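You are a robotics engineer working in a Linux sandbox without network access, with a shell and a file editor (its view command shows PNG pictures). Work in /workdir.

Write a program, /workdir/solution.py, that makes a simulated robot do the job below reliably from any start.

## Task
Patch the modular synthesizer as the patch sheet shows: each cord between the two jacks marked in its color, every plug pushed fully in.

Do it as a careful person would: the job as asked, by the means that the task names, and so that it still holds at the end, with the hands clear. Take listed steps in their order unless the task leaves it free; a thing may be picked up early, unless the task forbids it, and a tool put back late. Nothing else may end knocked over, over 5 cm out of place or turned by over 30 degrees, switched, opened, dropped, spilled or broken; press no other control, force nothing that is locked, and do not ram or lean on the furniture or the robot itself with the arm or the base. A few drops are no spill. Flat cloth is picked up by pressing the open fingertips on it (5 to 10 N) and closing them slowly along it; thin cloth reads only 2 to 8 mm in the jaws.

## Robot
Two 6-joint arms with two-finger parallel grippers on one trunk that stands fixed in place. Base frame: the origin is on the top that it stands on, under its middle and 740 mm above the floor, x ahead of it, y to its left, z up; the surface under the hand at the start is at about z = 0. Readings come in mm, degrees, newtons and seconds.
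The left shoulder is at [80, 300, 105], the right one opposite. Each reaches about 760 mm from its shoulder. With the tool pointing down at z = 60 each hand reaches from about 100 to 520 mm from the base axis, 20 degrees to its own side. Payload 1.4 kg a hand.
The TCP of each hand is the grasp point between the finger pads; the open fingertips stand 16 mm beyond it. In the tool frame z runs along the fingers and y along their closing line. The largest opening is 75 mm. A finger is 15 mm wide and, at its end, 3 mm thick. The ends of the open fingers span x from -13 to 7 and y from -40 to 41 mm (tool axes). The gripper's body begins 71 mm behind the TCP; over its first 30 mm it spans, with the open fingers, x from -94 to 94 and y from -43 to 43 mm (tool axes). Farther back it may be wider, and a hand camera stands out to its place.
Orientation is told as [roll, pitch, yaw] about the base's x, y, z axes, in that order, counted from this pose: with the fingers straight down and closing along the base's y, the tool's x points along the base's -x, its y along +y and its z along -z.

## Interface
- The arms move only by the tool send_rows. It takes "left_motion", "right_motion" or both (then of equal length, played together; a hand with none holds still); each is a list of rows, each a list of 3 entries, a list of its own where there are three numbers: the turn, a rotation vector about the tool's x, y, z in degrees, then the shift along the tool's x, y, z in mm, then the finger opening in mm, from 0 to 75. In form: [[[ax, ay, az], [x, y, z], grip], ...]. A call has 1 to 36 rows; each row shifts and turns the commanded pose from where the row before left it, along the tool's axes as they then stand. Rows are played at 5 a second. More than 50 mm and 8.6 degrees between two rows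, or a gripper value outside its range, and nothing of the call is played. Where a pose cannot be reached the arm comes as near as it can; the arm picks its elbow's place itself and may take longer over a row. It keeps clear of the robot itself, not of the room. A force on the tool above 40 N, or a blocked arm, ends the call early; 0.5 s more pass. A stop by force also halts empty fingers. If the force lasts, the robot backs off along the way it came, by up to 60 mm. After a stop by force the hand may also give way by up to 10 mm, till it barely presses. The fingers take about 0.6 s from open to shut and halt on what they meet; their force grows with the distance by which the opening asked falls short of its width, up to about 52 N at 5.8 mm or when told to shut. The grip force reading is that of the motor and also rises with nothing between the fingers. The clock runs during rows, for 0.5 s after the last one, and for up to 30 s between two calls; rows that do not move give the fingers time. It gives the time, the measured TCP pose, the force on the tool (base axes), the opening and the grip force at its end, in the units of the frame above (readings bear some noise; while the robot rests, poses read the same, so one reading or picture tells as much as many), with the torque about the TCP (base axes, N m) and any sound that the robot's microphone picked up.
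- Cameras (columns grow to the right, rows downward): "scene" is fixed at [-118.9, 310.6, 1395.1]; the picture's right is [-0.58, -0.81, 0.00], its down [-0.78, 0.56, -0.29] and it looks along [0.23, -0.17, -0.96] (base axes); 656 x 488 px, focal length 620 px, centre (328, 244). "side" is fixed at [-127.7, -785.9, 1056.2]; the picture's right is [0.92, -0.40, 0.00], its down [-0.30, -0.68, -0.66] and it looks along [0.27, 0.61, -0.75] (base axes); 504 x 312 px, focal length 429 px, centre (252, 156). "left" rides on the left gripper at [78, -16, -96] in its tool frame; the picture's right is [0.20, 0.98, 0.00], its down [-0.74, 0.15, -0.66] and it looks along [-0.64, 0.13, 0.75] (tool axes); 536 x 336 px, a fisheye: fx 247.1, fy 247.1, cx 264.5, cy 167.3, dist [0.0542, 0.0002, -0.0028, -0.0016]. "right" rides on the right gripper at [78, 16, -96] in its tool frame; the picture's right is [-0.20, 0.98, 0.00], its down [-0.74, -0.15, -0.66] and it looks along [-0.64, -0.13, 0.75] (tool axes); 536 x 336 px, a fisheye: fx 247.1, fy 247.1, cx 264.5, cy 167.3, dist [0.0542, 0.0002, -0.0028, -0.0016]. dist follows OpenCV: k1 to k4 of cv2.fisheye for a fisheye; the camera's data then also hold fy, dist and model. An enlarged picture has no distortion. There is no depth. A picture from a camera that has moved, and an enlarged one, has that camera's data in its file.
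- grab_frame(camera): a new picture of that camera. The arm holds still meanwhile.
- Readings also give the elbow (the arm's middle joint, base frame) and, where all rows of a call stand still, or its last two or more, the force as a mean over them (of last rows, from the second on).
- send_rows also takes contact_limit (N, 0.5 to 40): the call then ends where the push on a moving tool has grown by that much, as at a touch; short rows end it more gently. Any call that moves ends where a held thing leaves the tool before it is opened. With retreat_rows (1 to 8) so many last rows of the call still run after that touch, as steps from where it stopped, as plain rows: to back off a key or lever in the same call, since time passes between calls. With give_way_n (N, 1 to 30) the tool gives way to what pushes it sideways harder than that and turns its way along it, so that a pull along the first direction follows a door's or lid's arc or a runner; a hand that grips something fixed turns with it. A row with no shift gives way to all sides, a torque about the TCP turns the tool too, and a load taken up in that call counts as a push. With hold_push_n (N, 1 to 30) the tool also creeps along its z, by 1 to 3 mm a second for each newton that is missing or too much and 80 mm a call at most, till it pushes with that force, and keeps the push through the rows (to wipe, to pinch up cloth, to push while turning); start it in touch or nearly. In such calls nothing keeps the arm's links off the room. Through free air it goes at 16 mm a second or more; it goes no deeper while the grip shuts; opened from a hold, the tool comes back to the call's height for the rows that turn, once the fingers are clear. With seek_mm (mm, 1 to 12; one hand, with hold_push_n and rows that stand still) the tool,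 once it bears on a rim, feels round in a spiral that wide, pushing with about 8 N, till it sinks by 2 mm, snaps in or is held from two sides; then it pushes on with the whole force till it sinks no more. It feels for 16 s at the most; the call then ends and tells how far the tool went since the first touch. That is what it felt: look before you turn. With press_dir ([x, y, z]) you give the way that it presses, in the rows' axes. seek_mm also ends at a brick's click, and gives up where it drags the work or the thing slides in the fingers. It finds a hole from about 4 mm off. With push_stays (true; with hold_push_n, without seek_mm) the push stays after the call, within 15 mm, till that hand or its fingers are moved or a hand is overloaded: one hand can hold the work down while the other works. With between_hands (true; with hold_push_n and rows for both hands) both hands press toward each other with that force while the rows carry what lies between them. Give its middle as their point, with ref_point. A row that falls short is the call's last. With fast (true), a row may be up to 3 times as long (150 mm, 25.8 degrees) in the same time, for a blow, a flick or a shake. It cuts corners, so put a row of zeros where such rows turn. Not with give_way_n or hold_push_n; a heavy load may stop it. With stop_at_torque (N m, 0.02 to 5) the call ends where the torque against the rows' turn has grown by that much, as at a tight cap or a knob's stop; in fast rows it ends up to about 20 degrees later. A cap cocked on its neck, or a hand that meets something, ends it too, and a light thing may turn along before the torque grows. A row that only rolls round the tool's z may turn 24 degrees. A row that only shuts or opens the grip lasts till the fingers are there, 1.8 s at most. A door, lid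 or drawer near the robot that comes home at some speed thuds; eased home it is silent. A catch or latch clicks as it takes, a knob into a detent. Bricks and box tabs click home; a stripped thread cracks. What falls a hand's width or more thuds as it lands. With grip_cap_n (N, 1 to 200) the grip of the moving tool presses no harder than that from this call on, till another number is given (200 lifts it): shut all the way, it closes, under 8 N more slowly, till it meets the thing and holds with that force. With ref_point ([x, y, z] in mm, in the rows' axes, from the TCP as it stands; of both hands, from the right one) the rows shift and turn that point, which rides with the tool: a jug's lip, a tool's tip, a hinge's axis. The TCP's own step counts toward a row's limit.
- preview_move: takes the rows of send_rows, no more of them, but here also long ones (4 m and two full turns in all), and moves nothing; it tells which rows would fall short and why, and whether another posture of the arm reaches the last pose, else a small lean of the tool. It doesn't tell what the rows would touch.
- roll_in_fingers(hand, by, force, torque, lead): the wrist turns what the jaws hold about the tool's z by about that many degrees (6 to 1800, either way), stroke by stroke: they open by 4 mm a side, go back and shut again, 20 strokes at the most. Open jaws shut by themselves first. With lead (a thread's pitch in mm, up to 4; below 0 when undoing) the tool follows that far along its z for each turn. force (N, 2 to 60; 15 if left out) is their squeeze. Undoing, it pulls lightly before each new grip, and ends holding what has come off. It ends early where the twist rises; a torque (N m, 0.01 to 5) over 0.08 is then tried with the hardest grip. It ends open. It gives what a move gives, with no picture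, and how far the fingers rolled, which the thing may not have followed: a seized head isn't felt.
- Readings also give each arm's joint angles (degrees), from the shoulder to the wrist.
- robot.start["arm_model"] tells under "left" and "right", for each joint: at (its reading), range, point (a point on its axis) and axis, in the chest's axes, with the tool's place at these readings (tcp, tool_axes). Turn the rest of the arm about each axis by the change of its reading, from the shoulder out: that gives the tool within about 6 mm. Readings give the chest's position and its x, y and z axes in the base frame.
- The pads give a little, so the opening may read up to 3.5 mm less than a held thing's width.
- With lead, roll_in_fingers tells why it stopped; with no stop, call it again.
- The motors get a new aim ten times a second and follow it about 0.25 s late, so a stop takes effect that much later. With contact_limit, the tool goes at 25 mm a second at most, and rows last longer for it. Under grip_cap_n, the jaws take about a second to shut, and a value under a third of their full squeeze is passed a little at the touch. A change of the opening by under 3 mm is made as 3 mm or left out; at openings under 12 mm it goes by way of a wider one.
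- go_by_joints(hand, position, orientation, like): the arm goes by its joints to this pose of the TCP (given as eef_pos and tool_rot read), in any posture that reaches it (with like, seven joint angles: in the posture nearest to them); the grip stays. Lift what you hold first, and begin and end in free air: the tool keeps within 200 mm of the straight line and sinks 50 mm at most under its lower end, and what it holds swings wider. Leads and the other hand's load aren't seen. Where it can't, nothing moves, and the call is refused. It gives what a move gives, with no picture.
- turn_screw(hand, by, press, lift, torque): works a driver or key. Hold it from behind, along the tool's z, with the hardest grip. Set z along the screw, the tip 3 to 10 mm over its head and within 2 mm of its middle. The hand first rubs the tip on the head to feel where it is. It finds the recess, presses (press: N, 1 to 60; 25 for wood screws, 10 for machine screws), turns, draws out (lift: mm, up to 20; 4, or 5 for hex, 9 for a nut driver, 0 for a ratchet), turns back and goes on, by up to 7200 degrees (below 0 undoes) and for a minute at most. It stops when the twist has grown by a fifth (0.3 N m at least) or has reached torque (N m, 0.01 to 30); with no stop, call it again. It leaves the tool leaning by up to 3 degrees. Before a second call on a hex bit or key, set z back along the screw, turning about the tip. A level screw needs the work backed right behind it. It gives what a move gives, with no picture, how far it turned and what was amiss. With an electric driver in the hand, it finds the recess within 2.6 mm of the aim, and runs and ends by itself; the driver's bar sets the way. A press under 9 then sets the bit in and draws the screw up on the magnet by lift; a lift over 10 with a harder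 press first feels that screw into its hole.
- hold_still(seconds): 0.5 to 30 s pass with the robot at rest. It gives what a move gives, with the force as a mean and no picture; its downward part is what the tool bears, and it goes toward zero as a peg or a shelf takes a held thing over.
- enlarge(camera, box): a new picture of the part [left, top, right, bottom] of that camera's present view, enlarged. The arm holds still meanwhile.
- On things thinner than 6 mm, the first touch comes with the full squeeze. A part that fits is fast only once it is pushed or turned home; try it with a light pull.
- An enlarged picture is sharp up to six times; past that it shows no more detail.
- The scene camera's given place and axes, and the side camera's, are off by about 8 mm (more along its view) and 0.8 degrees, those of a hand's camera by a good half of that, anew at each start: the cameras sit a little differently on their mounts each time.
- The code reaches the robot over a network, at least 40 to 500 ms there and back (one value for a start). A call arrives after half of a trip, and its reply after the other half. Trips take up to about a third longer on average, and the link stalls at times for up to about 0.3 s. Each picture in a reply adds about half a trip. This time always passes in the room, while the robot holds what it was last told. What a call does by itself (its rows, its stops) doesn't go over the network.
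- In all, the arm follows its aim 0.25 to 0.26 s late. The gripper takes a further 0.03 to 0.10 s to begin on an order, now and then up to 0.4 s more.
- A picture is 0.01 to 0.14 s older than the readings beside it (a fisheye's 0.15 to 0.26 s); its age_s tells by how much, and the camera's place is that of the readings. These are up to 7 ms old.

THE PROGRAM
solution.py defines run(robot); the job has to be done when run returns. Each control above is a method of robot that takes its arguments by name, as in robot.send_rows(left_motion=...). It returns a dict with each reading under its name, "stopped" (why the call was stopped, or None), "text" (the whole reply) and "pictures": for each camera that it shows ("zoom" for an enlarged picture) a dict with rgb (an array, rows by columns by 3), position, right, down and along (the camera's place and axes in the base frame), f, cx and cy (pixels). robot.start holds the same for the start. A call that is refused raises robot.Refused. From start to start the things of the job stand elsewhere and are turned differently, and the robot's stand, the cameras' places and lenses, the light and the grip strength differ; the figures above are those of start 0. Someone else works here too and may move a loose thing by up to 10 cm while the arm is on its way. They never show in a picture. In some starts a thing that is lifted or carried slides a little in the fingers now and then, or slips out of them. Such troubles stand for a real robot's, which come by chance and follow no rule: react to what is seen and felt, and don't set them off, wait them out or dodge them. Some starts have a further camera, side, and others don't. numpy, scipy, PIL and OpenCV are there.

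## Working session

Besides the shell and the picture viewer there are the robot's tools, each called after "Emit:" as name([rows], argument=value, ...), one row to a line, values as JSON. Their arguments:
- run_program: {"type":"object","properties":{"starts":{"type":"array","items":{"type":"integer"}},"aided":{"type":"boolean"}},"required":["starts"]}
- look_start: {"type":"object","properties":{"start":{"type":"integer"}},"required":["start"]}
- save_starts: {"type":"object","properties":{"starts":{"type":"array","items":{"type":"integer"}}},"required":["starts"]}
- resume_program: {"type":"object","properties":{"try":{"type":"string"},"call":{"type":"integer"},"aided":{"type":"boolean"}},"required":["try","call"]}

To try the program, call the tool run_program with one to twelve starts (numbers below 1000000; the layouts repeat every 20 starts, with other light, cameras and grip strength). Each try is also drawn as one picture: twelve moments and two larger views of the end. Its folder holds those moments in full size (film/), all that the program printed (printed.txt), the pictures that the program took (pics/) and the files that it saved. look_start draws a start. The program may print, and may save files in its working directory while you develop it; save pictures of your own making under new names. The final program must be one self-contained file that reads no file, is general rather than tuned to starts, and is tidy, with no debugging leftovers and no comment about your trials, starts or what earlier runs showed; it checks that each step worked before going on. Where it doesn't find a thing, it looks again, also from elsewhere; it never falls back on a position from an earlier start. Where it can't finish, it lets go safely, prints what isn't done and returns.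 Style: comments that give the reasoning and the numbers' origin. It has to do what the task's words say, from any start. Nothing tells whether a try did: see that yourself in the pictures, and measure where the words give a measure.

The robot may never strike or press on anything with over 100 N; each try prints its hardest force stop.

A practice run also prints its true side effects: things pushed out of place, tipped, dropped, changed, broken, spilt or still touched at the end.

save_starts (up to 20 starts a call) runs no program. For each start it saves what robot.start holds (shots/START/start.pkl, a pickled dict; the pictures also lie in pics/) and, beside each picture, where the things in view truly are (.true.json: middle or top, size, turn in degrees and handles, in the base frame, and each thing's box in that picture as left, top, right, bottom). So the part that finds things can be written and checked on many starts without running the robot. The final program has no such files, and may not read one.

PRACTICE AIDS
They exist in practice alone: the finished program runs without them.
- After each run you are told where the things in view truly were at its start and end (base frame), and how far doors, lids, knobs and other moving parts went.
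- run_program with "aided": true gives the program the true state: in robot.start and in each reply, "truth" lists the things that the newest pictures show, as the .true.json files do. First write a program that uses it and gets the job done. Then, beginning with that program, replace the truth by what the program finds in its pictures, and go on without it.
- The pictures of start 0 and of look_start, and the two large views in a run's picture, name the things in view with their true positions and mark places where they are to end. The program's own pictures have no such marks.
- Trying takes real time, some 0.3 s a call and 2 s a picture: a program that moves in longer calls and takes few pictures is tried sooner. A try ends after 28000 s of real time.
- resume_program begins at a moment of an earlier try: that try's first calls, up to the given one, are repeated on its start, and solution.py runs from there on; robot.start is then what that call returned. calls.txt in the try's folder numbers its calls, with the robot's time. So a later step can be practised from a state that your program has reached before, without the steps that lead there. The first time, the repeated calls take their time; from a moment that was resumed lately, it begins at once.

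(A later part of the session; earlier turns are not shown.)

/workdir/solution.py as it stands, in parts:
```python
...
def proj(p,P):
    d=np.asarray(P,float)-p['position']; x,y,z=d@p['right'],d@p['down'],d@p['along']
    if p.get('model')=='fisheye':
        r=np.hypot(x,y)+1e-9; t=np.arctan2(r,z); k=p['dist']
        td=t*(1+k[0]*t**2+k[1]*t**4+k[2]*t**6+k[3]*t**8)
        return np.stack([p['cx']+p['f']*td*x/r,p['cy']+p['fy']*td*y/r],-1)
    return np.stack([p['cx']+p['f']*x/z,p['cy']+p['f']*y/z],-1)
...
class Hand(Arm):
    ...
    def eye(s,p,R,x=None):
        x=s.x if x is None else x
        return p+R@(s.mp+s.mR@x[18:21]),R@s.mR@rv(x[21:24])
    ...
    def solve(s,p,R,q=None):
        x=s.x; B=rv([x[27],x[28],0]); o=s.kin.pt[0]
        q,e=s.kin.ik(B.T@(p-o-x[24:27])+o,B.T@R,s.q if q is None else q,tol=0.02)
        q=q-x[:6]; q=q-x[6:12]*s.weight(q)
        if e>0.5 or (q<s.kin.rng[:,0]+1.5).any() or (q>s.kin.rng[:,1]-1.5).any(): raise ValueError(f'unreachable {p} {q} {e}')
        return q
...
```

View /workdir/v/a.png

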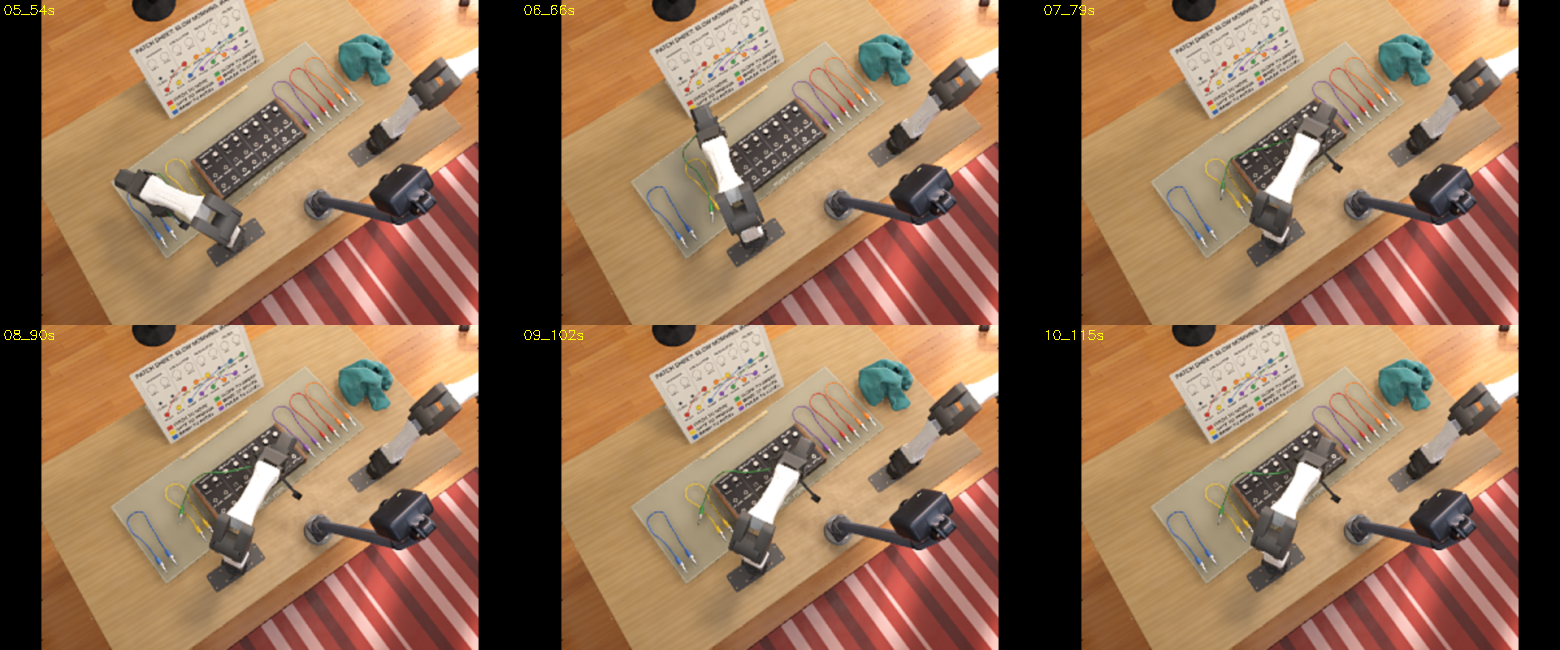

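```bash
mkdir -p /workdir/m && cd /workdir/m && cat > a_geom.py <<'E'
"""Patch a modular synthesizer as its patch sheet shows.

The fixed camera finds the synthesizer, the sheet and the plugs. The arms' readings are off by
centimetres, so each hand first learns its own errors from pictures of the front panel. A plug is
picked off the mat with a light pinch, swung upright between the pads against the synthesizer's
back wall, measured in the hand camera, set into its jack and pushed until it snaps home.
A plug that is too far from its jack, or lies the wrong way round, is first laid down nearer.

Lengths are in mm, angles in degrees, forces in N. "The world" is the base frame as the fixed
camera sees it.
"""
import copy
import itertools
import re
from dataclasses import dataclass

import cv2
import numpy as np
from scipy.optimize import least_squares
from scipy.spatial.transform import Rotation

UP = np.array([0.0, 0.0, 1.0])
TOOL_DOWN = np.diag([-1.0, 1.0, -1.0])  # the tool's axes at orientation [0, 0, 0]


class Trouble(Exception):
    """A step did not work; the caller looks again and tries anew."""


class Unreachable(Trouble):
    """A pose lies outside the joints' range."""


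# ---------------------------------------------------------------------------------- geometry

def norm(v):
    return np.linalg.norm(v, axis=-1)


def unit(v):
    v = np.asarray(v, float)
    return v / (norm(v)[..., None] + 1e-12)


def turn(vector):
    """Rotation matrix of a rotation vector."""
    return cv2.Rodrigues(np.radians(np.asarray(vector, float)))[0]


def turn_vector(matrix):
    return Rotation.from_matrix(matrix).as_rotvec(degrees=True)


def heading(azimuth, rise=0.0):
    """Unit vectors from their azimuth and their angle above the horizontal."""
    a, r = np.broadcast_arrays(np.radians(azimuth), np.radians(rise))
    return np.stack([np.cos(a) * np.cos(r), np.sin(a) * np.cos(r), np.sin(r)], -1)


def azimuth_of(v):
    return np.degrees(np.arctan2(v[1], v[0]))


def wrapped(angle):
    return (angle + 180) % 360 - 180


def to_segment(points, a, b):
    """Distance of points from the segment a-b."""
    t = np.clip((points - a) @ (b - a) / ((b - a) @ (b - a) + 1e-9), 0, 1)
    return norm(points - a - t[..., None] * (b - a))


def to_box(points, low, high):
    """Distance of points from a box, negative inside."""
    d = np.maximum(np.subtract(low, points), points - high)
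    return norm(np.maximum(d, 0)) + np.minimum(d.max(-1), 0)


def grid(x0, x1, y0, y1, z, per_mm):
    """Points of a level rectangle, laid out like a picture from above: x up, y to the left."""
    x, y = np.meshgrid(x1 - np.arange((x1 - x0) * per_mm) / per_mm,
                       y1 - np.arange((y1 - y0) * per_mm) / per_mm, indexing='ij')
    return np.stack([x, y, np.full_like(x, z)], -1)


def fine_peak(score, row, column):
    """(column, row) of a peak to a fraction of a pixel, by a parabola through its neighbours."""
    def shift(left, middle, right):
        return 0.5 * (left - right) / min(left - 2 * middle + right, -1e-9)
    return np.array([column + shift(*score[row, column - 1:column + 2]),
                     row + shift(*score[row - 1:row + 2, column])])


class View:
    """A picture with the camera that took it; the columns of R are right, down and along."""

    def __init__(self, picture):
        self.rgb = picture['rgb']
        self.p = np.array(picture['position'], float)
        axes = np.stack([picture['right'], picture['down'], picture['along']], 1)
        self.R = Rotation.from_matrix(axes).as_matrix()
        self.f = picture['f']
        self.centre = np.array([picture['cx'], picture['cy']])
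        self.fisheye = np.array(picture['dist']) if picture.get('model') == 'fisheye' else None
        self.size = np.array(self.rgb.shape[1::-1])
        self.maps = {}  # what has been worked out from the picture

    def placed(self, p, R):
        view = copy.copy(self)
        view.p, view.R = p, R
        return view

    def moved(self, change):
        """The same picture with the camera shifted by change[:3] and turned by change[3:]."""
        return self.placed(self.p + change[:3], turn(change[3:6]) @ self.R)

    def _bent(self, angle):
        return angle * np.polyval(np.r_[self.fisheye[::-1], 1], angle * angle)

    def pixel(self, points):
        d = (np.asarray(points, float) - self.p) @ self.R
        if self.fisheye is None:
            return self.centre + self.f * d[..., :2] / np.maximum(d[..., 2:], 1e-3)
        r = norm(d[..., :2]) + 1e-9
        angle = np.minimum(np.arctan2(r, d[..., 2]), 1.6)
        return self.centre + self.f * d[..., :2] * (self._bent(angle) / r)[..., None]

    def ray(self, pixels):
        m = (np.asarray(pixels, float) - self.centre) / self.f
        if self.fisheye is None:
            return np.concatenate([m, np.ones_like(m[..., :1])], -1) @ self.R.T
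        r, table = norm(m)[..., None] + 1e-9, np.linspace(0, 1.6, 400)
        angle = np.interp(r, self._bent(table), table)
        return np.concatenate([m * np.sin(angle) / r, np.cos(angle)], -1) @ self.R.T

    def at_height(self, pixels, z):
        d = self.ray(pixels)
        return self.p + d * ((z - self.p[2]) / np.minimum(d[..., 2], -1e-3))[..., None]

    def sees(self, points, margin=0):
        uv = self.pixel(points)
        return ((uv > margin) & (uv < self.size - 1 - margin)).all(-1)

    def sample(self, image, points):
        """What an image of this view holds where the points (rows by columns by 3) appear."""
        uv = self.pixel(points).astype(np.float32)
        return cv2.remap(image, uv[..., 0], uv[..., 1], cv2.INTER_LINEAR)

    def box_round(self, point, radius, square):
        """A box for enlarge that shows so many mm to each side of the point, if it can."""
        half = np.full(2, self.f * radius / norm(point - self.p))
        if not square:
            half[0] *= self.size[0] / self.size[1]
        half = half * min(1, (self.size / 2 / half).min())
        middle = np.clip(self.pixel(point), half, self.size - half)
        return [int(v) for v in np.r_[middle - half, middle + half]]

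    @property
    def whiteness(self):
        """The weakest colour channel: print and metal are bright in it, coloured cords dark."""
        return self.rgb.min(2).astype(np.float32)


E
cat > b_panel.py <<'E'
# ------------------------------------------------------------------------------ the synthesizer
# Measured in pictures. The panel's frame has its origin on the panel in the middle of the front
# row of jacks, x toward the back and y to the left.

MAT_TOP, PANEL_TOP = 9.0, 61.0
JACKS = np.array([[46.0 * row, 154.0 - 44 * column, 0.5] for row in (0, 1) for column in range(8)])
KNOBS = np.array([[102.0, 154.0 - 44 * column, 0] for column in range(8)])
KNOB_RADIUS, KNOB_HEIGHT = 11.0, 17.0
FRONT_WALL, BACK_WALL, HALF_WIDTH = -31.0, 139.0, 191.0  # the width with the wooden cheeks


def jack_name(jack):
    return f"{('front', 'back')[jack // 8]} jack {jack % 8 + 1}"


def rough_panel(view):
    """Origin and yaw of the dark panel amid its light mat, to a centimetre or two."""
    per_mm, best = 0.25, (-1, None, None)
    shape = grid(FRONT_WALL - 28, BACK_WALL + 28, -220, 220, 0, per_mm)
    dark = to_box(shape, [FRONT_WALL, -184, -1], [BACK_WALL, 184, 1]) < 0
    for yaw in range(-40, 41, 4):
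        points = grid(0, 720, -700, 700, PANEL_TOP, per_mm) @ turn(yaw * UP).T
        image = view.sample(cv2.blur(view.rgb.max(2), (3, 3)).astype(np.float32), points)
        image[~view.sees(points)] = np.median(image)
        score = cv2.matchTemplate(image, (~dark).astype(np.float32), cv2.TM_CCOEFF_NORMED)
        _, top, _, (column, row) = cv2.minMaxLoc(score)
        if top > best[0]:
            best = top, points[row, column] - turn(yaw * UP) @ shape[0, 0], yaw
    return best[1:]


def nut_map(view, points, per_mm):
    """How much each of these points looks like the middle of a jack's bright nut."""
    n = int(9 * per_mm)
    r = np.hypot(*np.mgrid[-n:n + 1, -n:n + 1]) / per_mm
    ring = cv2.GaussianBlur(((r > 3.5) & (r < 6.6)).astype(np.float32), (0, 0), 0.8)
    image = cv2.copyMakeBorder(view.sample(view.whiteness, points), n, n, n, n,
                               cv2.BORDER_REPLICATE)
    return cv2.matchTemplate(image, ring, cv2.TM_CCOEFF_NORMED) * view.sees(points, 15)


class Panel:
    """Where the panel is, how it looks, and from that where any camera is that sees it."""

    PER_MM = 3.0
    # Patches with print in them: both halves of each jack's label, and each knob's label.
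    MARKS = np.array([[x, y + side, 0] for x in (-15.5, 30.5) for y in JACKS[:8, 1]
                      for side in (-8, 8)] + [[83, y, 0] for y in JACKS[:8, 1]])

    def __init__(self, views, origin, yaw):
        """From enlarged views of the fixed camera and a rough pose."""
        self.o, self.R = origin, turn(yaw * UP)
        nuts = self._nuts(views)

        def misfit(x):
            jacks = JACKS @ turn(x[8] * UP).T + [x[6], x[7], 0]
            errors = [views[k].moved(x).pixel(self.world(jacks[j])) - uv for k, j, uv in nuts]
            # The camera's own errors are about 8 mm and 0.8 degrees, mostly along its view.
            return np.r_[np.ravel(errors) / 0.3, x[:6] / [5, 5, 10, 0.5, 0.5, 0.5]]

        fit = least_squares(misfit, np.zeros(9), loss='soft_l1')
        if len({j for _, j, _ in nuts}) < 13 or np.median(np.abs(fit.fun)) > 3:
            raise Trouble('the jacks were not found')
        self.o, self.R = self.world([fit.x[6], fit.x[7], 0]), self.R @ turn(fit.x[8] * UP)
        self.camera_error = fit.x[:6]
        points = self.world(grid(-40, 145, -185, 185, 0, self.PER_MM))
        views = [view.moved(self.camera_error) for view in views]
        weights = [cv2.distanceTransform(view.sees(points, 2).astype(np.uint8), cv2.DIST_L2, 3)
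                   .clip(1e-6, 60) for view in views]
        self.texture = np.average([view.sample(view.whiteness, points) for view in views],
                                  0, weights).astype(np.float32)

    def _nuts(self, views):
        """(view, jack, pixel) for each nut seen, numbered by the grid that fits most of them."""
        points = grid(-70, 120, -230, 230, JACKS[0, 2], 2)
        seen = []
        for k, view in enumerate(views):
            score = nut_map(view, self.world(points), 2)
            peaks = (score == cv2.dilate(score, np.ones((31, 31)))) & (score > 0.5)
            for row, column in np.argwhere(peaks[1:-1, 1:-1]) + 1:
                seen.append((k, points[0, 0] - np.r_[fine_peak(score, row, column)[::-1], 0] / 2))
        if len(seen) < 13:
            raise Trouble('the jacks were not found')
        places = np.array([place for _, place in seen])
        grids = (place + (JACKS - jack) @ turn(yaw * UP).T for place in places for jack in JACKS
                 if norm(place - jack) < 50 for yaw in (-3, -1.5, 0, 1.5, 3))
        best = min(grids, key=lambda g: norm(places[:, None] - g).min(0).clip(0, 6).sum())
        return [(k, norm(best - place).argmin(), views[k].pixel(self.world(place)))
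                for k, place in seen if norm(best - place).min() < 6]

    def world(self, points):
        return np.asarray(points, float) @ self.R.T + self.o

    def local(self, points):
        return (np.asarray(points, float) - self.o) @ self.R

    def _drawn(self, view):
        """The panel as this camera should see it."""
        width, height = view.size
        pixels = np.stack(np.meshgrid(np.arange(2 * width), np.arange(2 * height)), -1) / 2 - 0.25
        on = self.local(view.at_height(pixels, self.o[2])).astype(np.float32)
        image = cv2.remap(self.texture, (185 - on[..., 1]) * self.PER_MM,
                          (145 - on[..., 0]) * self.PER_MM, cv2.INTER_LINEAR)
        image = cv2.resize(image, (int(width), int(height)), interpolation=cv2.INTER_AREA)
        return cv2.GaussianBlur(image, (0, 0), 0.6)

    def _matches(self, view, reach):
        """Marks and the pixels at which they are seen, sought within reach pixels."""
        drawn, image = self._drawn(view), view.whiteness
        if reach > 8:
            drawn, image = (cv2.GaussianBlur(i, (0, 0), 1.0) for i in (drawn, image))
        half = (8, 16) if reach > 20 else (6, 11)
        corners = np.array([[a * half[0], b * half[1], 0] for a in (-1, 1) for b in (-1, 1)])
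        points, pixels = [], []
        for mark in self.MARKS:
            uv = view.pixel(self.world(mark + corners))
            if not view.sees(self.world(mark + corners), 1).all() or \
                    cv2.contourArea(cv2.convexHull(uv.astype(np.float32))) < 90:
                continue
            (u0, v0), (u1, v1) = uv.min(0).astype(int), uv.max(0).astype(int) + 2
            left, top = max(u0 - reach, 0), max(v0 - reach, 0)
            score = cv2.matchTemplate(image[top:v1 + reach, left:u1 + reach],
                                      drawn[v0:v1, u0:u1], cv2.TM_CCOEFF_NORMED)
            _, best, _, (column, row) = cv2.minMaxLoc(score)
            if best > 0.6 and 0 < row < len(score) - 1 and 0 < column < len(score[0]) - 1:
                points.append(self.world(mark))
                pixels.append(view.pixel(points[-1]) + fine_peak(score, row, column)
                              + [left - u0, top - v0])
        return np.array(points), np.array(pixels)

    def locate(self, view, coarse):
        """The view with its camera where it truly was, or None."""
        change, rng = np.zeros(6), np.random.default_rng(0)
        for reach in (70, 14, 4, 3)[0 if coarse else 1:]:
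            points, pixels = self._matches(view.moved(change), reach)
            if len(points) < 6:
                return None

            def errors(x):
                return view.moved(x).pixel(points) - pixels

            if reach > 8:
                # A wide search also finds wrong labels: keep the largest set that agrees.
                now = errors(change)
                slope = np.stack([errors(change + d) - now for d in np.eye(6)], -1)
                agreeing = []
                for _ in range(200):
                    k = rng.choice(len(points), 3, replace=False)
                    A = np.vstack([slope[k].reshape(6, 6), np.diag([.1, .1, .1, .4, .4, .4])])
                    step = np.linalg.lstsq(A, np.r_[now[k].ravel(), np.zeros(6)], rcond=None)[0]
                    agreeing.append(norm(now - slope @ step) < 2 + reach / 20)
                keep = max(agreeing, key=np.sum)
                points, pixels = points[keep], pixels[keep]
            change = least_squares(lambda x: np.r_[errors(x).ravel(), x[:3] / 30, x[3:] / 8],
                                   change, loss='soft_l1', f_scale=0.4).x
        return view.moved(change) if (norm(errors(change)) < 0.6).sum() >= 8 else None


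E
cat > e_arm.py <<'E'
# ------------------------------------------------------------------------------------- the arms

JOINTS = [0, 1, 3, 4, 5, 6]  # the third of the seven readings is a dummy
# N m per radian, from the force readings against the lag behind the command.
STIFFNESS = np.array([80.0, 80, 80, 10, 10, 10])


class Chain:
    """An arm's joints as its readings have them."""

    def __init__(self, start, side):
        model, chest = start['arm_model'][side], np.array(start['chest position'])
        self.home, self.range = np.array(model['at'])[JOINTS], np.array(model['range'])[JOINTS]
        self.points = np.array(model['point'])[JOINTS] + chest
        self.axes = unit(np.array(model['axis'])[JOINTS])
        self.tcp = np.array(model['tcp']) + chest
        self.tool = Rotation.from_matrix(np.array(model['tool_axes']).T).as_matrix()

    def forward(self, q):
        """The tool's place and axes, and each joint's place and axis."""
        R, t, points, axes = np.eye(3), np.zeros(3), [], []
        for axis, point, angle in zip(self.axes, self.points, q - self.home):
            points.append(R @ point + t)
            axes.append(R @ axis)
            R = R @ turn(axis * angle)
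            t = points[-1] - R @ point
        return R @ self.tcp + t, R @ self.tool, np.array(points), np.array(axes)

    def inverse(self, p, R, q=None):
        """Joint angles for a pose, and how far they miss it (200 mm count as a radian)."""
        if q is None:
            # The first joint turns clockwise toward the pose, the last one turns the tool back.
            swing = -azimuth_of(p - self.points[0])
            q = np.array([swing, 15, 100, 55, 90, wrapped(azimuth_of(-R[:, 0]) + swing)])
        for _ in range(40):
            P, Q, points, axes = self.forward(q)
            error = np.r_[p - P, 200 * np.radians(turn_vector(R @ Q.T))]
            J = np.vstack([np.cross(axes, P - points).T, 200 * axes.T])
            step = np.degrees(J.T @ np.linalg.solve(J @ J.T + 25 * np.eye(6), error))
            before, q = q, np.clip(q + step * min(1, 25 / np.abs(step).max()), *self.range.T)
            if np.abs(q - before).max() < 0.002:
                break
        return q, norm(error)

    def weight(self, q):
        """Roughly the torque (N m) with which each joint bears the links beyond it."""
        P, R, points, axes = self.forward(q)
        middles = np.array([points[1:3].mean(0), points[2:4].mean(0), points[4], points[5],
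                            P - R @ [46, 0, 95]])
        kilos = np.triu(np.tile([1.3, 1.0, 0.5, 0.4, 0.7], (6, 1)), -1)
        levers = np.cross(axes[:, None], points[:, None] - middles)[..., 2]
        return 9.8e-3 * (kilos * levers).sum(1)


class Hand:
    """An arm that knows where its tool truly is, and moves it there in spite of friction.

    Its errors are a vector that is fitted to where the hand camera finds itself over the panel.
    """

    # Each joint's offset, sag (per N m) and backlash; the camera's shift and turn on its mount;
    # the base's shift and tilt in the world. Means and spreads are from fits to many views.
    OFFSET, SAG, BACKLASH = slice(0, 6), slice(6, 12), slice(12, 18)
    MOUNT_SHIFT, MOUNT_TURN = slice(18, 21), slice(21, 24)
    BASE_SHIFT, BASE_TILT = slice(24, 27), slice(27, 29)
    MEAN = np.r_[np.zeros(6), 0, .06, .06, .3, .35, 0, -.15, -.07, -.03, -.03, -.07, -.04,
                 np.zeros(11)]
    SPREAD = np.r_[1, 1, 1, 2.5, 2, 3, .001, .04, .08, .15, .2, .001, [.04] * 6,
                   3, 3, 7, .4, .4, .4, 12, 12, 8, .25, .25]

    def __init__(self, robot, side):
        self.robot, self.side, self.chain = robot, side, Chain(robot.start, side)
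        self.errors, self.sightings = self.MEAN.copy(), []
        self.q, self.way = self.chain.home, np.zeros(6)  # way: where each joint is in its backlash
        # How far the command has to lead each joint to move it, upward and downward.
        self.friction = np.outer([1, -1], [.35, .9, .8, .7, .65, .6])
        self._read(robot.start)
        lens = View(robot.start['pictures'][side])
        self.mount_p, self.mount_R = (lens.p - self.p) @ self.R, self.R.T @ lens.R
        self.opening = min(self.width, 75.0)
        self._anchor()

    def _read(self, reply):
        def reading(name):
            return np.array(reply[f'{self.side}_{name}'], float)

        self.reply, self.width = reply, float(reading('gripper_width'))
        self.p, self.force = reading('eef_pos'), reading('contact_force')
        self.R = Rotation.from_euler('xyz', reading('tool_rot'), True).as_matrix() @ TOOL_DOWN
        q = self.chain.inverse(self.p, self.R, reading('joint angles')[JOINTS])[0]
        self.way = np.clip(self.way + (q - self.q) / 0.15, -1, 1)
        self.q = q

    def _anchor(self):
        """Make the commanded pose, from which the rows count, a known one: the present."""
        self.aim_q, self.aim = self.q, (self.p, self.R)
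        angles = Rotation.from_matrix(self.R @ TOOL_DOWN).as_euler('xyz', True)
        try:
            self._read(self.robot.go_by_joints(
                hand=self.side, position=self.p.tolist(), orientation=angles.tolist(),
                like=np.insert(self.q, 2, 0).tolist()))
        except self.robot.Refused:
            pass  # after a stop the command rests within millimetres of the tool anyway

    # ---- where the tool and the camera truly are

    def _true(self, q, way, weight, errors):
        q = q + errors[self.OFFSET] + errors[self.SAG] * weight + errors[self.BACKLASH] * way
        p, R = self.chain.forward(q)[:2]
        tilt, foot = turn(np.r_[errors[self.BASE_TILT], 0]), self.chain.points[0]
        return tilt @ (p - foot) + foot + errors[self.BASE_SHIFT], tilt @ R

    def _eye(self, p, R, errors):
        return (p + R @ (self.mount_p + self.mount_R @ errors[self.MOUNT_SHIFT]),
                R @ self.mount_R @ turn(errors[self.MOUNT_TURN]))

    def pose(self, q=None):
        """The tool's true pose, now or at other joint readings."""
        q = self.q if q is None else q
        return self._true(q, self.way, self.chain.weight(q), self.errors)

    def _placed(self, picture):
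        view = View(picture)
        p, R = self._eye(*self.pose(), self.errors)
        return view.placed(p, R @ (self.R @ self.mount_R).T @ view.R)

    def look(self):
        return self._placed(self.robot.grab_frame(camera=self.side)['pictures'][self.side])

    def look_at(self, point, radius):
        """An enlarged view of so many mm round a point."""
        lens = View(self.robot.start['pictures'][self.side])
        box = lens.placed(*self._eye(*self.pose(), self.errors)).box_round(point, radius, True)
        return self._placed(self.robot.enlarge(camera=self.side, box=box)['pictures']['zoom'])

    def take_bearings(self, panel):
        """Find the camera's place from the panel and learn from it; False if it wasn't seen."""
        view = self.look()
        found = len(self.sightings) >= 3 and panel.locate(view, False) or panel.locate(view, True)
        if not found:
            return False
        self.sightings.append((self.q, self.way, self.chain.weight(self.q), found.p, found.R))

        def misfit(z):
            errors, rows = self.MEAN + z * self.SPREAD, []
            for q, way, weight, p, R in self.sightings:
                P, Q = self._eye(*self._true(q, way, weight, errors), errors)
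                rows.append(np.r_[(P - p) / 0.4, cv2.Rodrigues(Q @ R.T)[0].ravel() / 0.002])
            rows[-1] = 4 * rows[-1]  # the next move is made here, so this view has to fit best
            return np.concatenate([z] + rows)

        z = least_squares(misfit, (self.errors - self.MEAN) / self.SPREAD, max_nfev=4).x
        self.errors = self.MEAN + z * self.SPREAD
        return True

    def joints_for(self, p, R, near=None, margin=2.0):
        """Joint readings that put the tool truly at this pose."""
        tilt, foot = turn(np.r_[self.errors[self.BASE_TILT], 0]), self.chain.points[0]
        q, miss = self.chain.inverse((p - foot - self.errors[self.BASE_SHIFT]) @ tilt + foot,
                                     tilt.T @ R, near)
        q = q - self.errors[self.OFFSET]
        q = q - self.errors[self.SAG] * self.chain.weight(q)
        if miss > 0.5 or self.room(q) < margin:
            raise Unreachable('out of reach')
        return q

    def room(self, q):
        """Degrees left to the nearest end of a joint's range."""
        return np.minimum(q - self.chain.range[:, 0], self.chain.range[:, 1] - q).min()

    # ---- moving

    def rows_to(self, path):
        """Rows through these joint commands, each within 40 mm and 8 degrees."""
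        rows, (p, R) = [], self.aim
        for q in path:
            P, Q = self.chain.forward(np.clip(q, *(self.chain.range + [0.7, -0.7]).T))[:2]
            spin = turn_vector(R.T @ Q)
            n = int(max(norm(P - p) / 40, norm(spin) / 8)) + 1
            rows += [[(spin / n).tolist(), ((P - p) @ R @ turn(spin * k / n) / n).tolist(),
                      self.opening] for k in range(n)]
            p, R = P, Q
        return rows, (p, R)

    def command(self, path=(), opening=None, rest=2, **options):
        """Send joint commands as they are, then rest for some rows. Returns what was heard."""
        if opening is not None:
            self.opening = float(opening)
        rows, aim = self.rows_to(path)
        rows += [[[0, 0, 0], [0, 0, 0], self.opening]] * rest
        heard = ''
        for k in range(0, len(rows), 36):
            reply = self.robot.send_rows(**{f'{self.side}_motion': rows[k:k + 36]}, **options)
            self._read(reply)
            heard += ' '.join(re.findall('heard:(.*)', reply['text']))
            if reply['stopped']:
                self._anchor()
                raise Trouble(f"the {self.side} arm was stopped ({reply['stopped']})")
        self.aim = aim
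        if len(path):
            self.aim_q = path[-1]
        return heard

    def follow(self, path, free=True, **options):
        """Go through joint readings, with the command ahead by each joint's friction."""
        backlash = self.errors[self.BACKLASH]
        commands, last = [], self.q + backlash * self.way
        for q in path:
            way = np.sign(q - last) * (np.abs(q - last) > 0.04)
            lead = np.select([way > 0, way < 0], self.friction,
                             np.clip(self.aim_q - self.q, *self.friction[::-1]))
            commands.append(q + lead - backlash * np.where(way == 0, self.way, way))
            last = q
        heard = self.command(commands, **options)
        if free:  # nothing was touched, so what is left of the lead is the friction here
            lag = np.clip(self.aim_q - self.q, -2.5, 2.5)
            self.friction = np.where([way > 0, way < 0], lag, self.friction)
        return heard

    def swing(self, *stops, **options):
        """Go to joint readings one after another, all joints evenly."""
        path = [self.q]
        for q in stops:
            path += list(np.linspace(path[-1], q, int(np.abs(q - path[-1]).max() / 6) + 2)[1:])
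        return self.follow(path[1:], **options)

    def line_path(self, q, *poses, step=25):
        """Joint readings along straight lines from q through true poses."""
        path, (p, R) = [q], self.pose(q)
        for P, Q in poses:
            spin = turn_vector(Q @ R.T)
            n = int(max(norm(P - p) / step, norm(spin) / 6)) + 1
            for t in np.arange(1, n + 1) / n:
                path.append(self.joints_for(p + t * (P - p), turn(t * spin) @ R, path[-1], 1))
            p, R = P, Q
        return path[1:]

    def line(self, *poses, step=25, **options):
        return self.follow(self.line_path(self.q, *poses, step=step), **options)

    def settle(self, p, R, within=0.7):
        """Go to a pose in free air, and again while friction leaves the tool off it."""
        for _ in range(4):
            self.line((p, R))
            if norm((self.pose()[0] - p) * [1, 1, 0.4]) < within:
                return

    def pushing(self, q, point, force):
        """The command that makes the tool, held at q, push with this force at a point of it."""
        p, R, points, axes = self.chain.forward(q)
        torque = np.cross(axes, p + R @ point - points) @ force / 1000
        return q + np.degrees(torque / STIFFNESS)


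E
cd /workdir; cat > d1.py <<'E'
import pickle,time
np.set_printoptions(precision=1,suppress=True,linewidth=160)
PINCH=np.array([-3,0,9.]); PARK=np.array([-95,10,80,75,90,0.])
def along(u,a):
    a=np.radians(a); z=u*np.sin(a)-UP*np.cos(a); x=u*np.cos(a)+UP*np.sin(a); return np.stack([x,np.cross(z,x),z],1)
def run(robot):
    D={}
    try: go(robot,D)
    finally: pickle.dump(D,open('data.pkl','wb'))
def go(robot,D):
    H={k:Hand(robot,k) for k in('left','right')}
    for a in H.values(): a.swing(a.q+[0,0,-12,-8,0,0],PARK*[1 if a.side=='left' else -1,1,1,1,1,1])
    r=robot.grab_frame(camera='scene'); S=View(r['pictures']['scene']); D['scene']=S; T0=r['truth']
    def zoom(p,rad): return View(robot.enlarge(camera='scene',box=S.box_round(p,rad,False))['pictures']['zoom'])
    o,yaw=rough_panel(S)
    zs=[zoom(o+turn(yaw*UP)@[50,dy,0],130) for dy in (95,-95)]
    pan=Panel(zs,o,yaw); D['pan']=pan; print('rough',o,yaw,'fine',pan.o,azimuth_of(pan.R[:,0]),pan.camera_error)
    T=np.array([t['centre'] for t in T0 if 'plug' in t['name']]); c=(T[T[:,1].argmax()]+T[T[:,1].argmin()])/2
    ey=T[T[:,1].argmax()]-c; ty=np.degrees(np.arctan2(-ey[0],ey[1])); TR=turn(ty*UP); TO=np.r_[c[:2],PANEL_TOP]+TR@[4.5,0,0]
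    print('truth',TO,ty,len(T))
    def W(p): return pan.world((np.array(p)-TO)@TR)
    def truth(r): return [(t['name'].split()[0],W(t['centre']),t.get('yaw',0)-ty+azimuth_of(pan.R[:,0]),t.get('tilt',0)) for t in r['truth'] if 'plug' in t['name']]
    D['plugs']=truth(r)
    D['tiles']=[zoom(pan.world([60,dy,-45]),220).moved(pan.camera_error) for dy in (330,0,-330)]
    D['sheet_scene']=zoom(pan.world([370,0,40]),230).moved(pan.camera_error)
    a=H['left']; a.swing(np.array([0,10,80,50,90,0.]),opening=30)
    for dy,az,tilt,dx in ((90,0,10,70),(140,30,10,110),(20,-35,20,50),(120,-50,5,70),(60,10,35,60)):
        try: q=a.joints_for(pan.world([dx,dy,90]),along(heading(180+az),-tilt))
        except Trouble as e: print(e); continue
        a.swing(q); print('cal',a.take_bearings(pan))
    D['sheet_hand']=[a.look()]
    a.swing(a.joints_for(pan.world([130,40,130]),along(heading(180),-50))); D['sheet_hand']+=[a.look(),a.look_at(pan.world([370,0,40]),260)]
    names=['yellow','green','blue']; name=names[int(S.p[0]*10)%3]
    if pan.o[1]>150: name=['purple','red'][int(S.p[0]*10)%2]
    D['name']=name; D['z']=[]
    t=max([t for t in D['plugs'] if t[0]==name],key=lambda t:t[1][1]); u=heading(t[2]-90); mid=t[1]-13*u
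    def shot(tag,pt):
        v=a.look_at(pt,42); f=a.look(); r=robot.grab_frame(camera='scene'); D['z'].append((tag,v,f,a.pose(),truth(r),a.width))
    R=along(u,15 if name in names else 5); p=mid-R@PINCH
    a.swing(a.joints_for(p+[30,0,110],along(u,-15)),opening=32); a.settle(p+[0,0,30],R); shot('over',mid+15*u)
    a.settle(p+[0,0,12],R); a.line((p+[0,0,-1],R),free=False)
    a.command(opening=0,rest=7,grip_cap_n=6); a.line((p+[0,0,20],R),free=False); shot('held',a.pose()[0]+R@[12,0,12])
    a.line((p+[20,0,90],along(u,-5)),free=False)
    u=pan.R@heading(180-(15 if name in names else 20)); P=pan.world([139+3,150 if name in names else -100,-16])
    def pose(theta,gamma,back):
        R=along(u,-gamma); th=np.radians(theta)
        return P-u*back+47*(UP*np.sin(th)-u*np.cos(th))-R@PINCH,R
    G=25
    p,R=pose(G+15,G,15); a.line((p+[0,0,45],R),(p,R)); a.settle(*pose(G+15,G,8),within=1.5)
    a.line(*[pose(th,G,-4) for th in (40,55,70,85,95,102)],step=5,free=False)
    a.command(rest=4,grip_cap_n=200)
    p,R=pose(90,G,12); a.line((p,R),(p+[0,0,22],R)); shot('up',a.pose()[0]+R@[4,0,28])
    a.line((p+[0,0,70],R)); shot('up2',a.pose()[0]+R@[4,0,28])
    t=min(D['z'][-1][4],key=lambda t:norm(t[1]-a.pose()[0])); P,Q=a.pose(); c=(t[1]-P)@Q; rel=90-t[3]-G if t[3]>3 else 65
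    print(name,'rel',rel,c,a.width)
    tip=c+36*np.array([np.cos(np.radians(rel)),0,np.sin(np.radians(rel))]); tip[1]=0
    J=pan.world(JACKS[5]); R=along(pan.R@heading(160),rel-90); p=J-R@tip
    a.line((p+[0,0,50],R),(p+[0,0,15],R)); print(a.take_bearings(pan)); a.settle(p+[0,0,4],R); shot('hover',a.pose()[0]+R@[4,0,28])
    a.line((p+[0,0,-14],R),step=5,free=False); print('in',a.pose()[0]-p); shot('in',a.pose()[0]+R@[4,0,28])
    if a.pose()[0][2]-p[2]<-5:
        q=a.joints_for(p+[0,0,-22],R,a.q)
        print(a.command([a.pushing(q,tip,-F*UP) for F in (0,3,6,10,14,18,22,26,28)]),a.force,a.pose()[0]-p)
        a.command([a.q]); print('relaxed',a.pose()[0]-p); shot('home',a.pose()[0]+R@[4,0,28])
    a.command(opening=26,rest=4); P,Q=a.pose(); a.line((P+[0,0,50],R)); shot('left',J+25*UP)
    a.swing(a.q+[0,0,-12,-8,0,0],PARK)
    D['tiles2']=[zoom(pan.world([60,dy,-45]),220).moved(pan.camera_error) for dy in (330,0,-330)]; D['plugs2']=truth(robot.grab_frame(camera='scene'))
    D['hand']=(a.errors,a.sightings)
    flat(D)
def flat(D):
    def f(o):
        if isinstance(o,(View,Panel)): return dict(o.__dict__,cls=type(o).__name__)
        if isinstance(o,(list,tuple)): return [f(i) for i in o]
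        return o
    for k in D: D[k]=f(D[k])
def run(robot):
    D={}
    try: go(robot,D)
    finally: flat(D); pickle.dump(D,open('data.pkl','wb'))
E
cat m/a_geom.py m/b_panel.py m/e_arm.py d1.py > solution.py; python3 -c "import solution"
```

```text
(no output)
```

Emit:
run_program(starts=[1], aided=true)

```text
start 1: the program ran to its end; ended at 107 s after 86 calls; force stops 0; side effects: none; picture: runs/012_start1/film.png
truly, at the start (base frame, mm): red patch cord middle [380.0, -247.0, 12.0]; red patch plug middle [252.0, -228.0, 16.0], turned -89.0 degrees; red patch plug middle [253.0, -268.0, 16.0], turned -89.0 degrees; yellow patch cord middle [373.0, 323.0, 12.0]; yellow patch plug middle [245.0, 342.0, 16.0], turned -89.0 degrees; yellow patch plug middle [245.0, 302.0, 16.0], turned -89.0 degrees; blue patch cord middle [371.0, 483.0, 12.0]; blue patch plug middle [242.0, 502.0, 16.0], turned -89.0 degrees; blue patch plug middle [243.0, 462.0, 16.0], turned -89.0 degrees; green patch cord middle [372.0, 404.0, 12.0]; green patch plug middle [243.0, 422.0, 16.0], turned -89.0 degrees; green patch plug middle [244.0, 382.0, 16.0], turned -89.0 degrees; orange patch cord middle [382.0, -327.0, 12.0]; orange patch plug middle [253.0, -308.0, 16.0], turned -89.0 degrees; orange patch plug middle [254.0, -348.0, 16.0], turned -89.0 degrees; purple patch cord middle [379.0, -167.0, 12.0]
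truly, at the end (base frame, mm): red patch cord middle [380.0, -247.0, 12.0]; red patch plug middle [252.0, -228.0, 16.0], turned -89.0 degrees; red patch plug middle [253.0, -268.0, 16.0], turned -89.0 degrees; yellow patch cord middle [373.0, 323.0, 12.0]; yellow patch plug middle [245.0, 342.0, 16.0], turned -89.0 degrees; yellow patch plug middle [245.0, 302.0, 16.0], turned -89.0 degrees; blue patch cord middle [297.0, 144.0, 86.0]; blue patch plug middle [254.0, 11.0, 67.0], turned -123.0 degrees; blue patch plug middle [359.0, 330.0, 30.0], turned -166.0 degrees; green patch cord middle [371.0, 399.0, 12.0]; green patch plug middle [244.0, 422.0, 16.0], turned -101.0 degrees; green patch plug middle [244.0, 382.0, 16.0], turned -89.0 degrees; orange patch cord middle [382.0, -327.0, 12.0]; orange patch plug middle [253.0, -308.0, 16.0], turned -89.0 degrees; orange patch plug middle [254.0, -348.0, 16.0], turned -89.0 degrees; purple patch cord middle [379.0, -167.0, 12.0]
rough [229. 100.  61.] 0 fine [258.9  77.2  61. ] 1.4361779283137617 [-0.  -0.  10.8  0.3 -0.6 -0. ]
truth [252.5  77.1  61. ] 0.8088278607049759 10
cal True
cal False
cal True
cal True
cal True
blue rel 60 [ 2.2 -0.3 26.6] 12.4
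True
in [ -0.7  -0.6 -11.3]
 snap [ 1.2 -1.2 22.2] [ -2.9   4.7 -35.9]
relaxed [ -0.6   0.1 -30.9]
```

```bash
cd /workdir; python3 - <<'E'
s=open('d1.py').read()
s=s.replace("D['plugs']=truth(r)\n","D['plugs']=truth(r)+[('purple',pan.world([-4.5,y,-45]),azimuth_of(pan.R[:,0])-90,90) for y in (-225,-265)]\n")
s=s.replace("t=min(D['z'][-1][4],key=lambda t:norm(t[1]-a.pose()[0])); P,Q=a.pose(); c=(t[1]-P)@Q; rel=90-t[3]-G if t[3]>3 else 65",
"t=min(D['z'][-1][4],key=lambda t:norm(t[1]-a.pose()[0])); P,Q=a.pose(); c=(t[1]-P)@Q; rel=63\n    if norm(c)>45: c=np.array([1,0,25.])")
s=s.replace("    print('truth',TO,ty,len(T))\n","")
s=s.replace("print('cal',a.take_bearings(pan))","print(int(a.take_bearings(pan)),end='')")
open('d1.py','w').write(s)
E
cat m/a_geom.py m/b_panel.py m/e_arm.py d1.py > solution.py; python3 -c "import solution"
```

```text
(no output)
```

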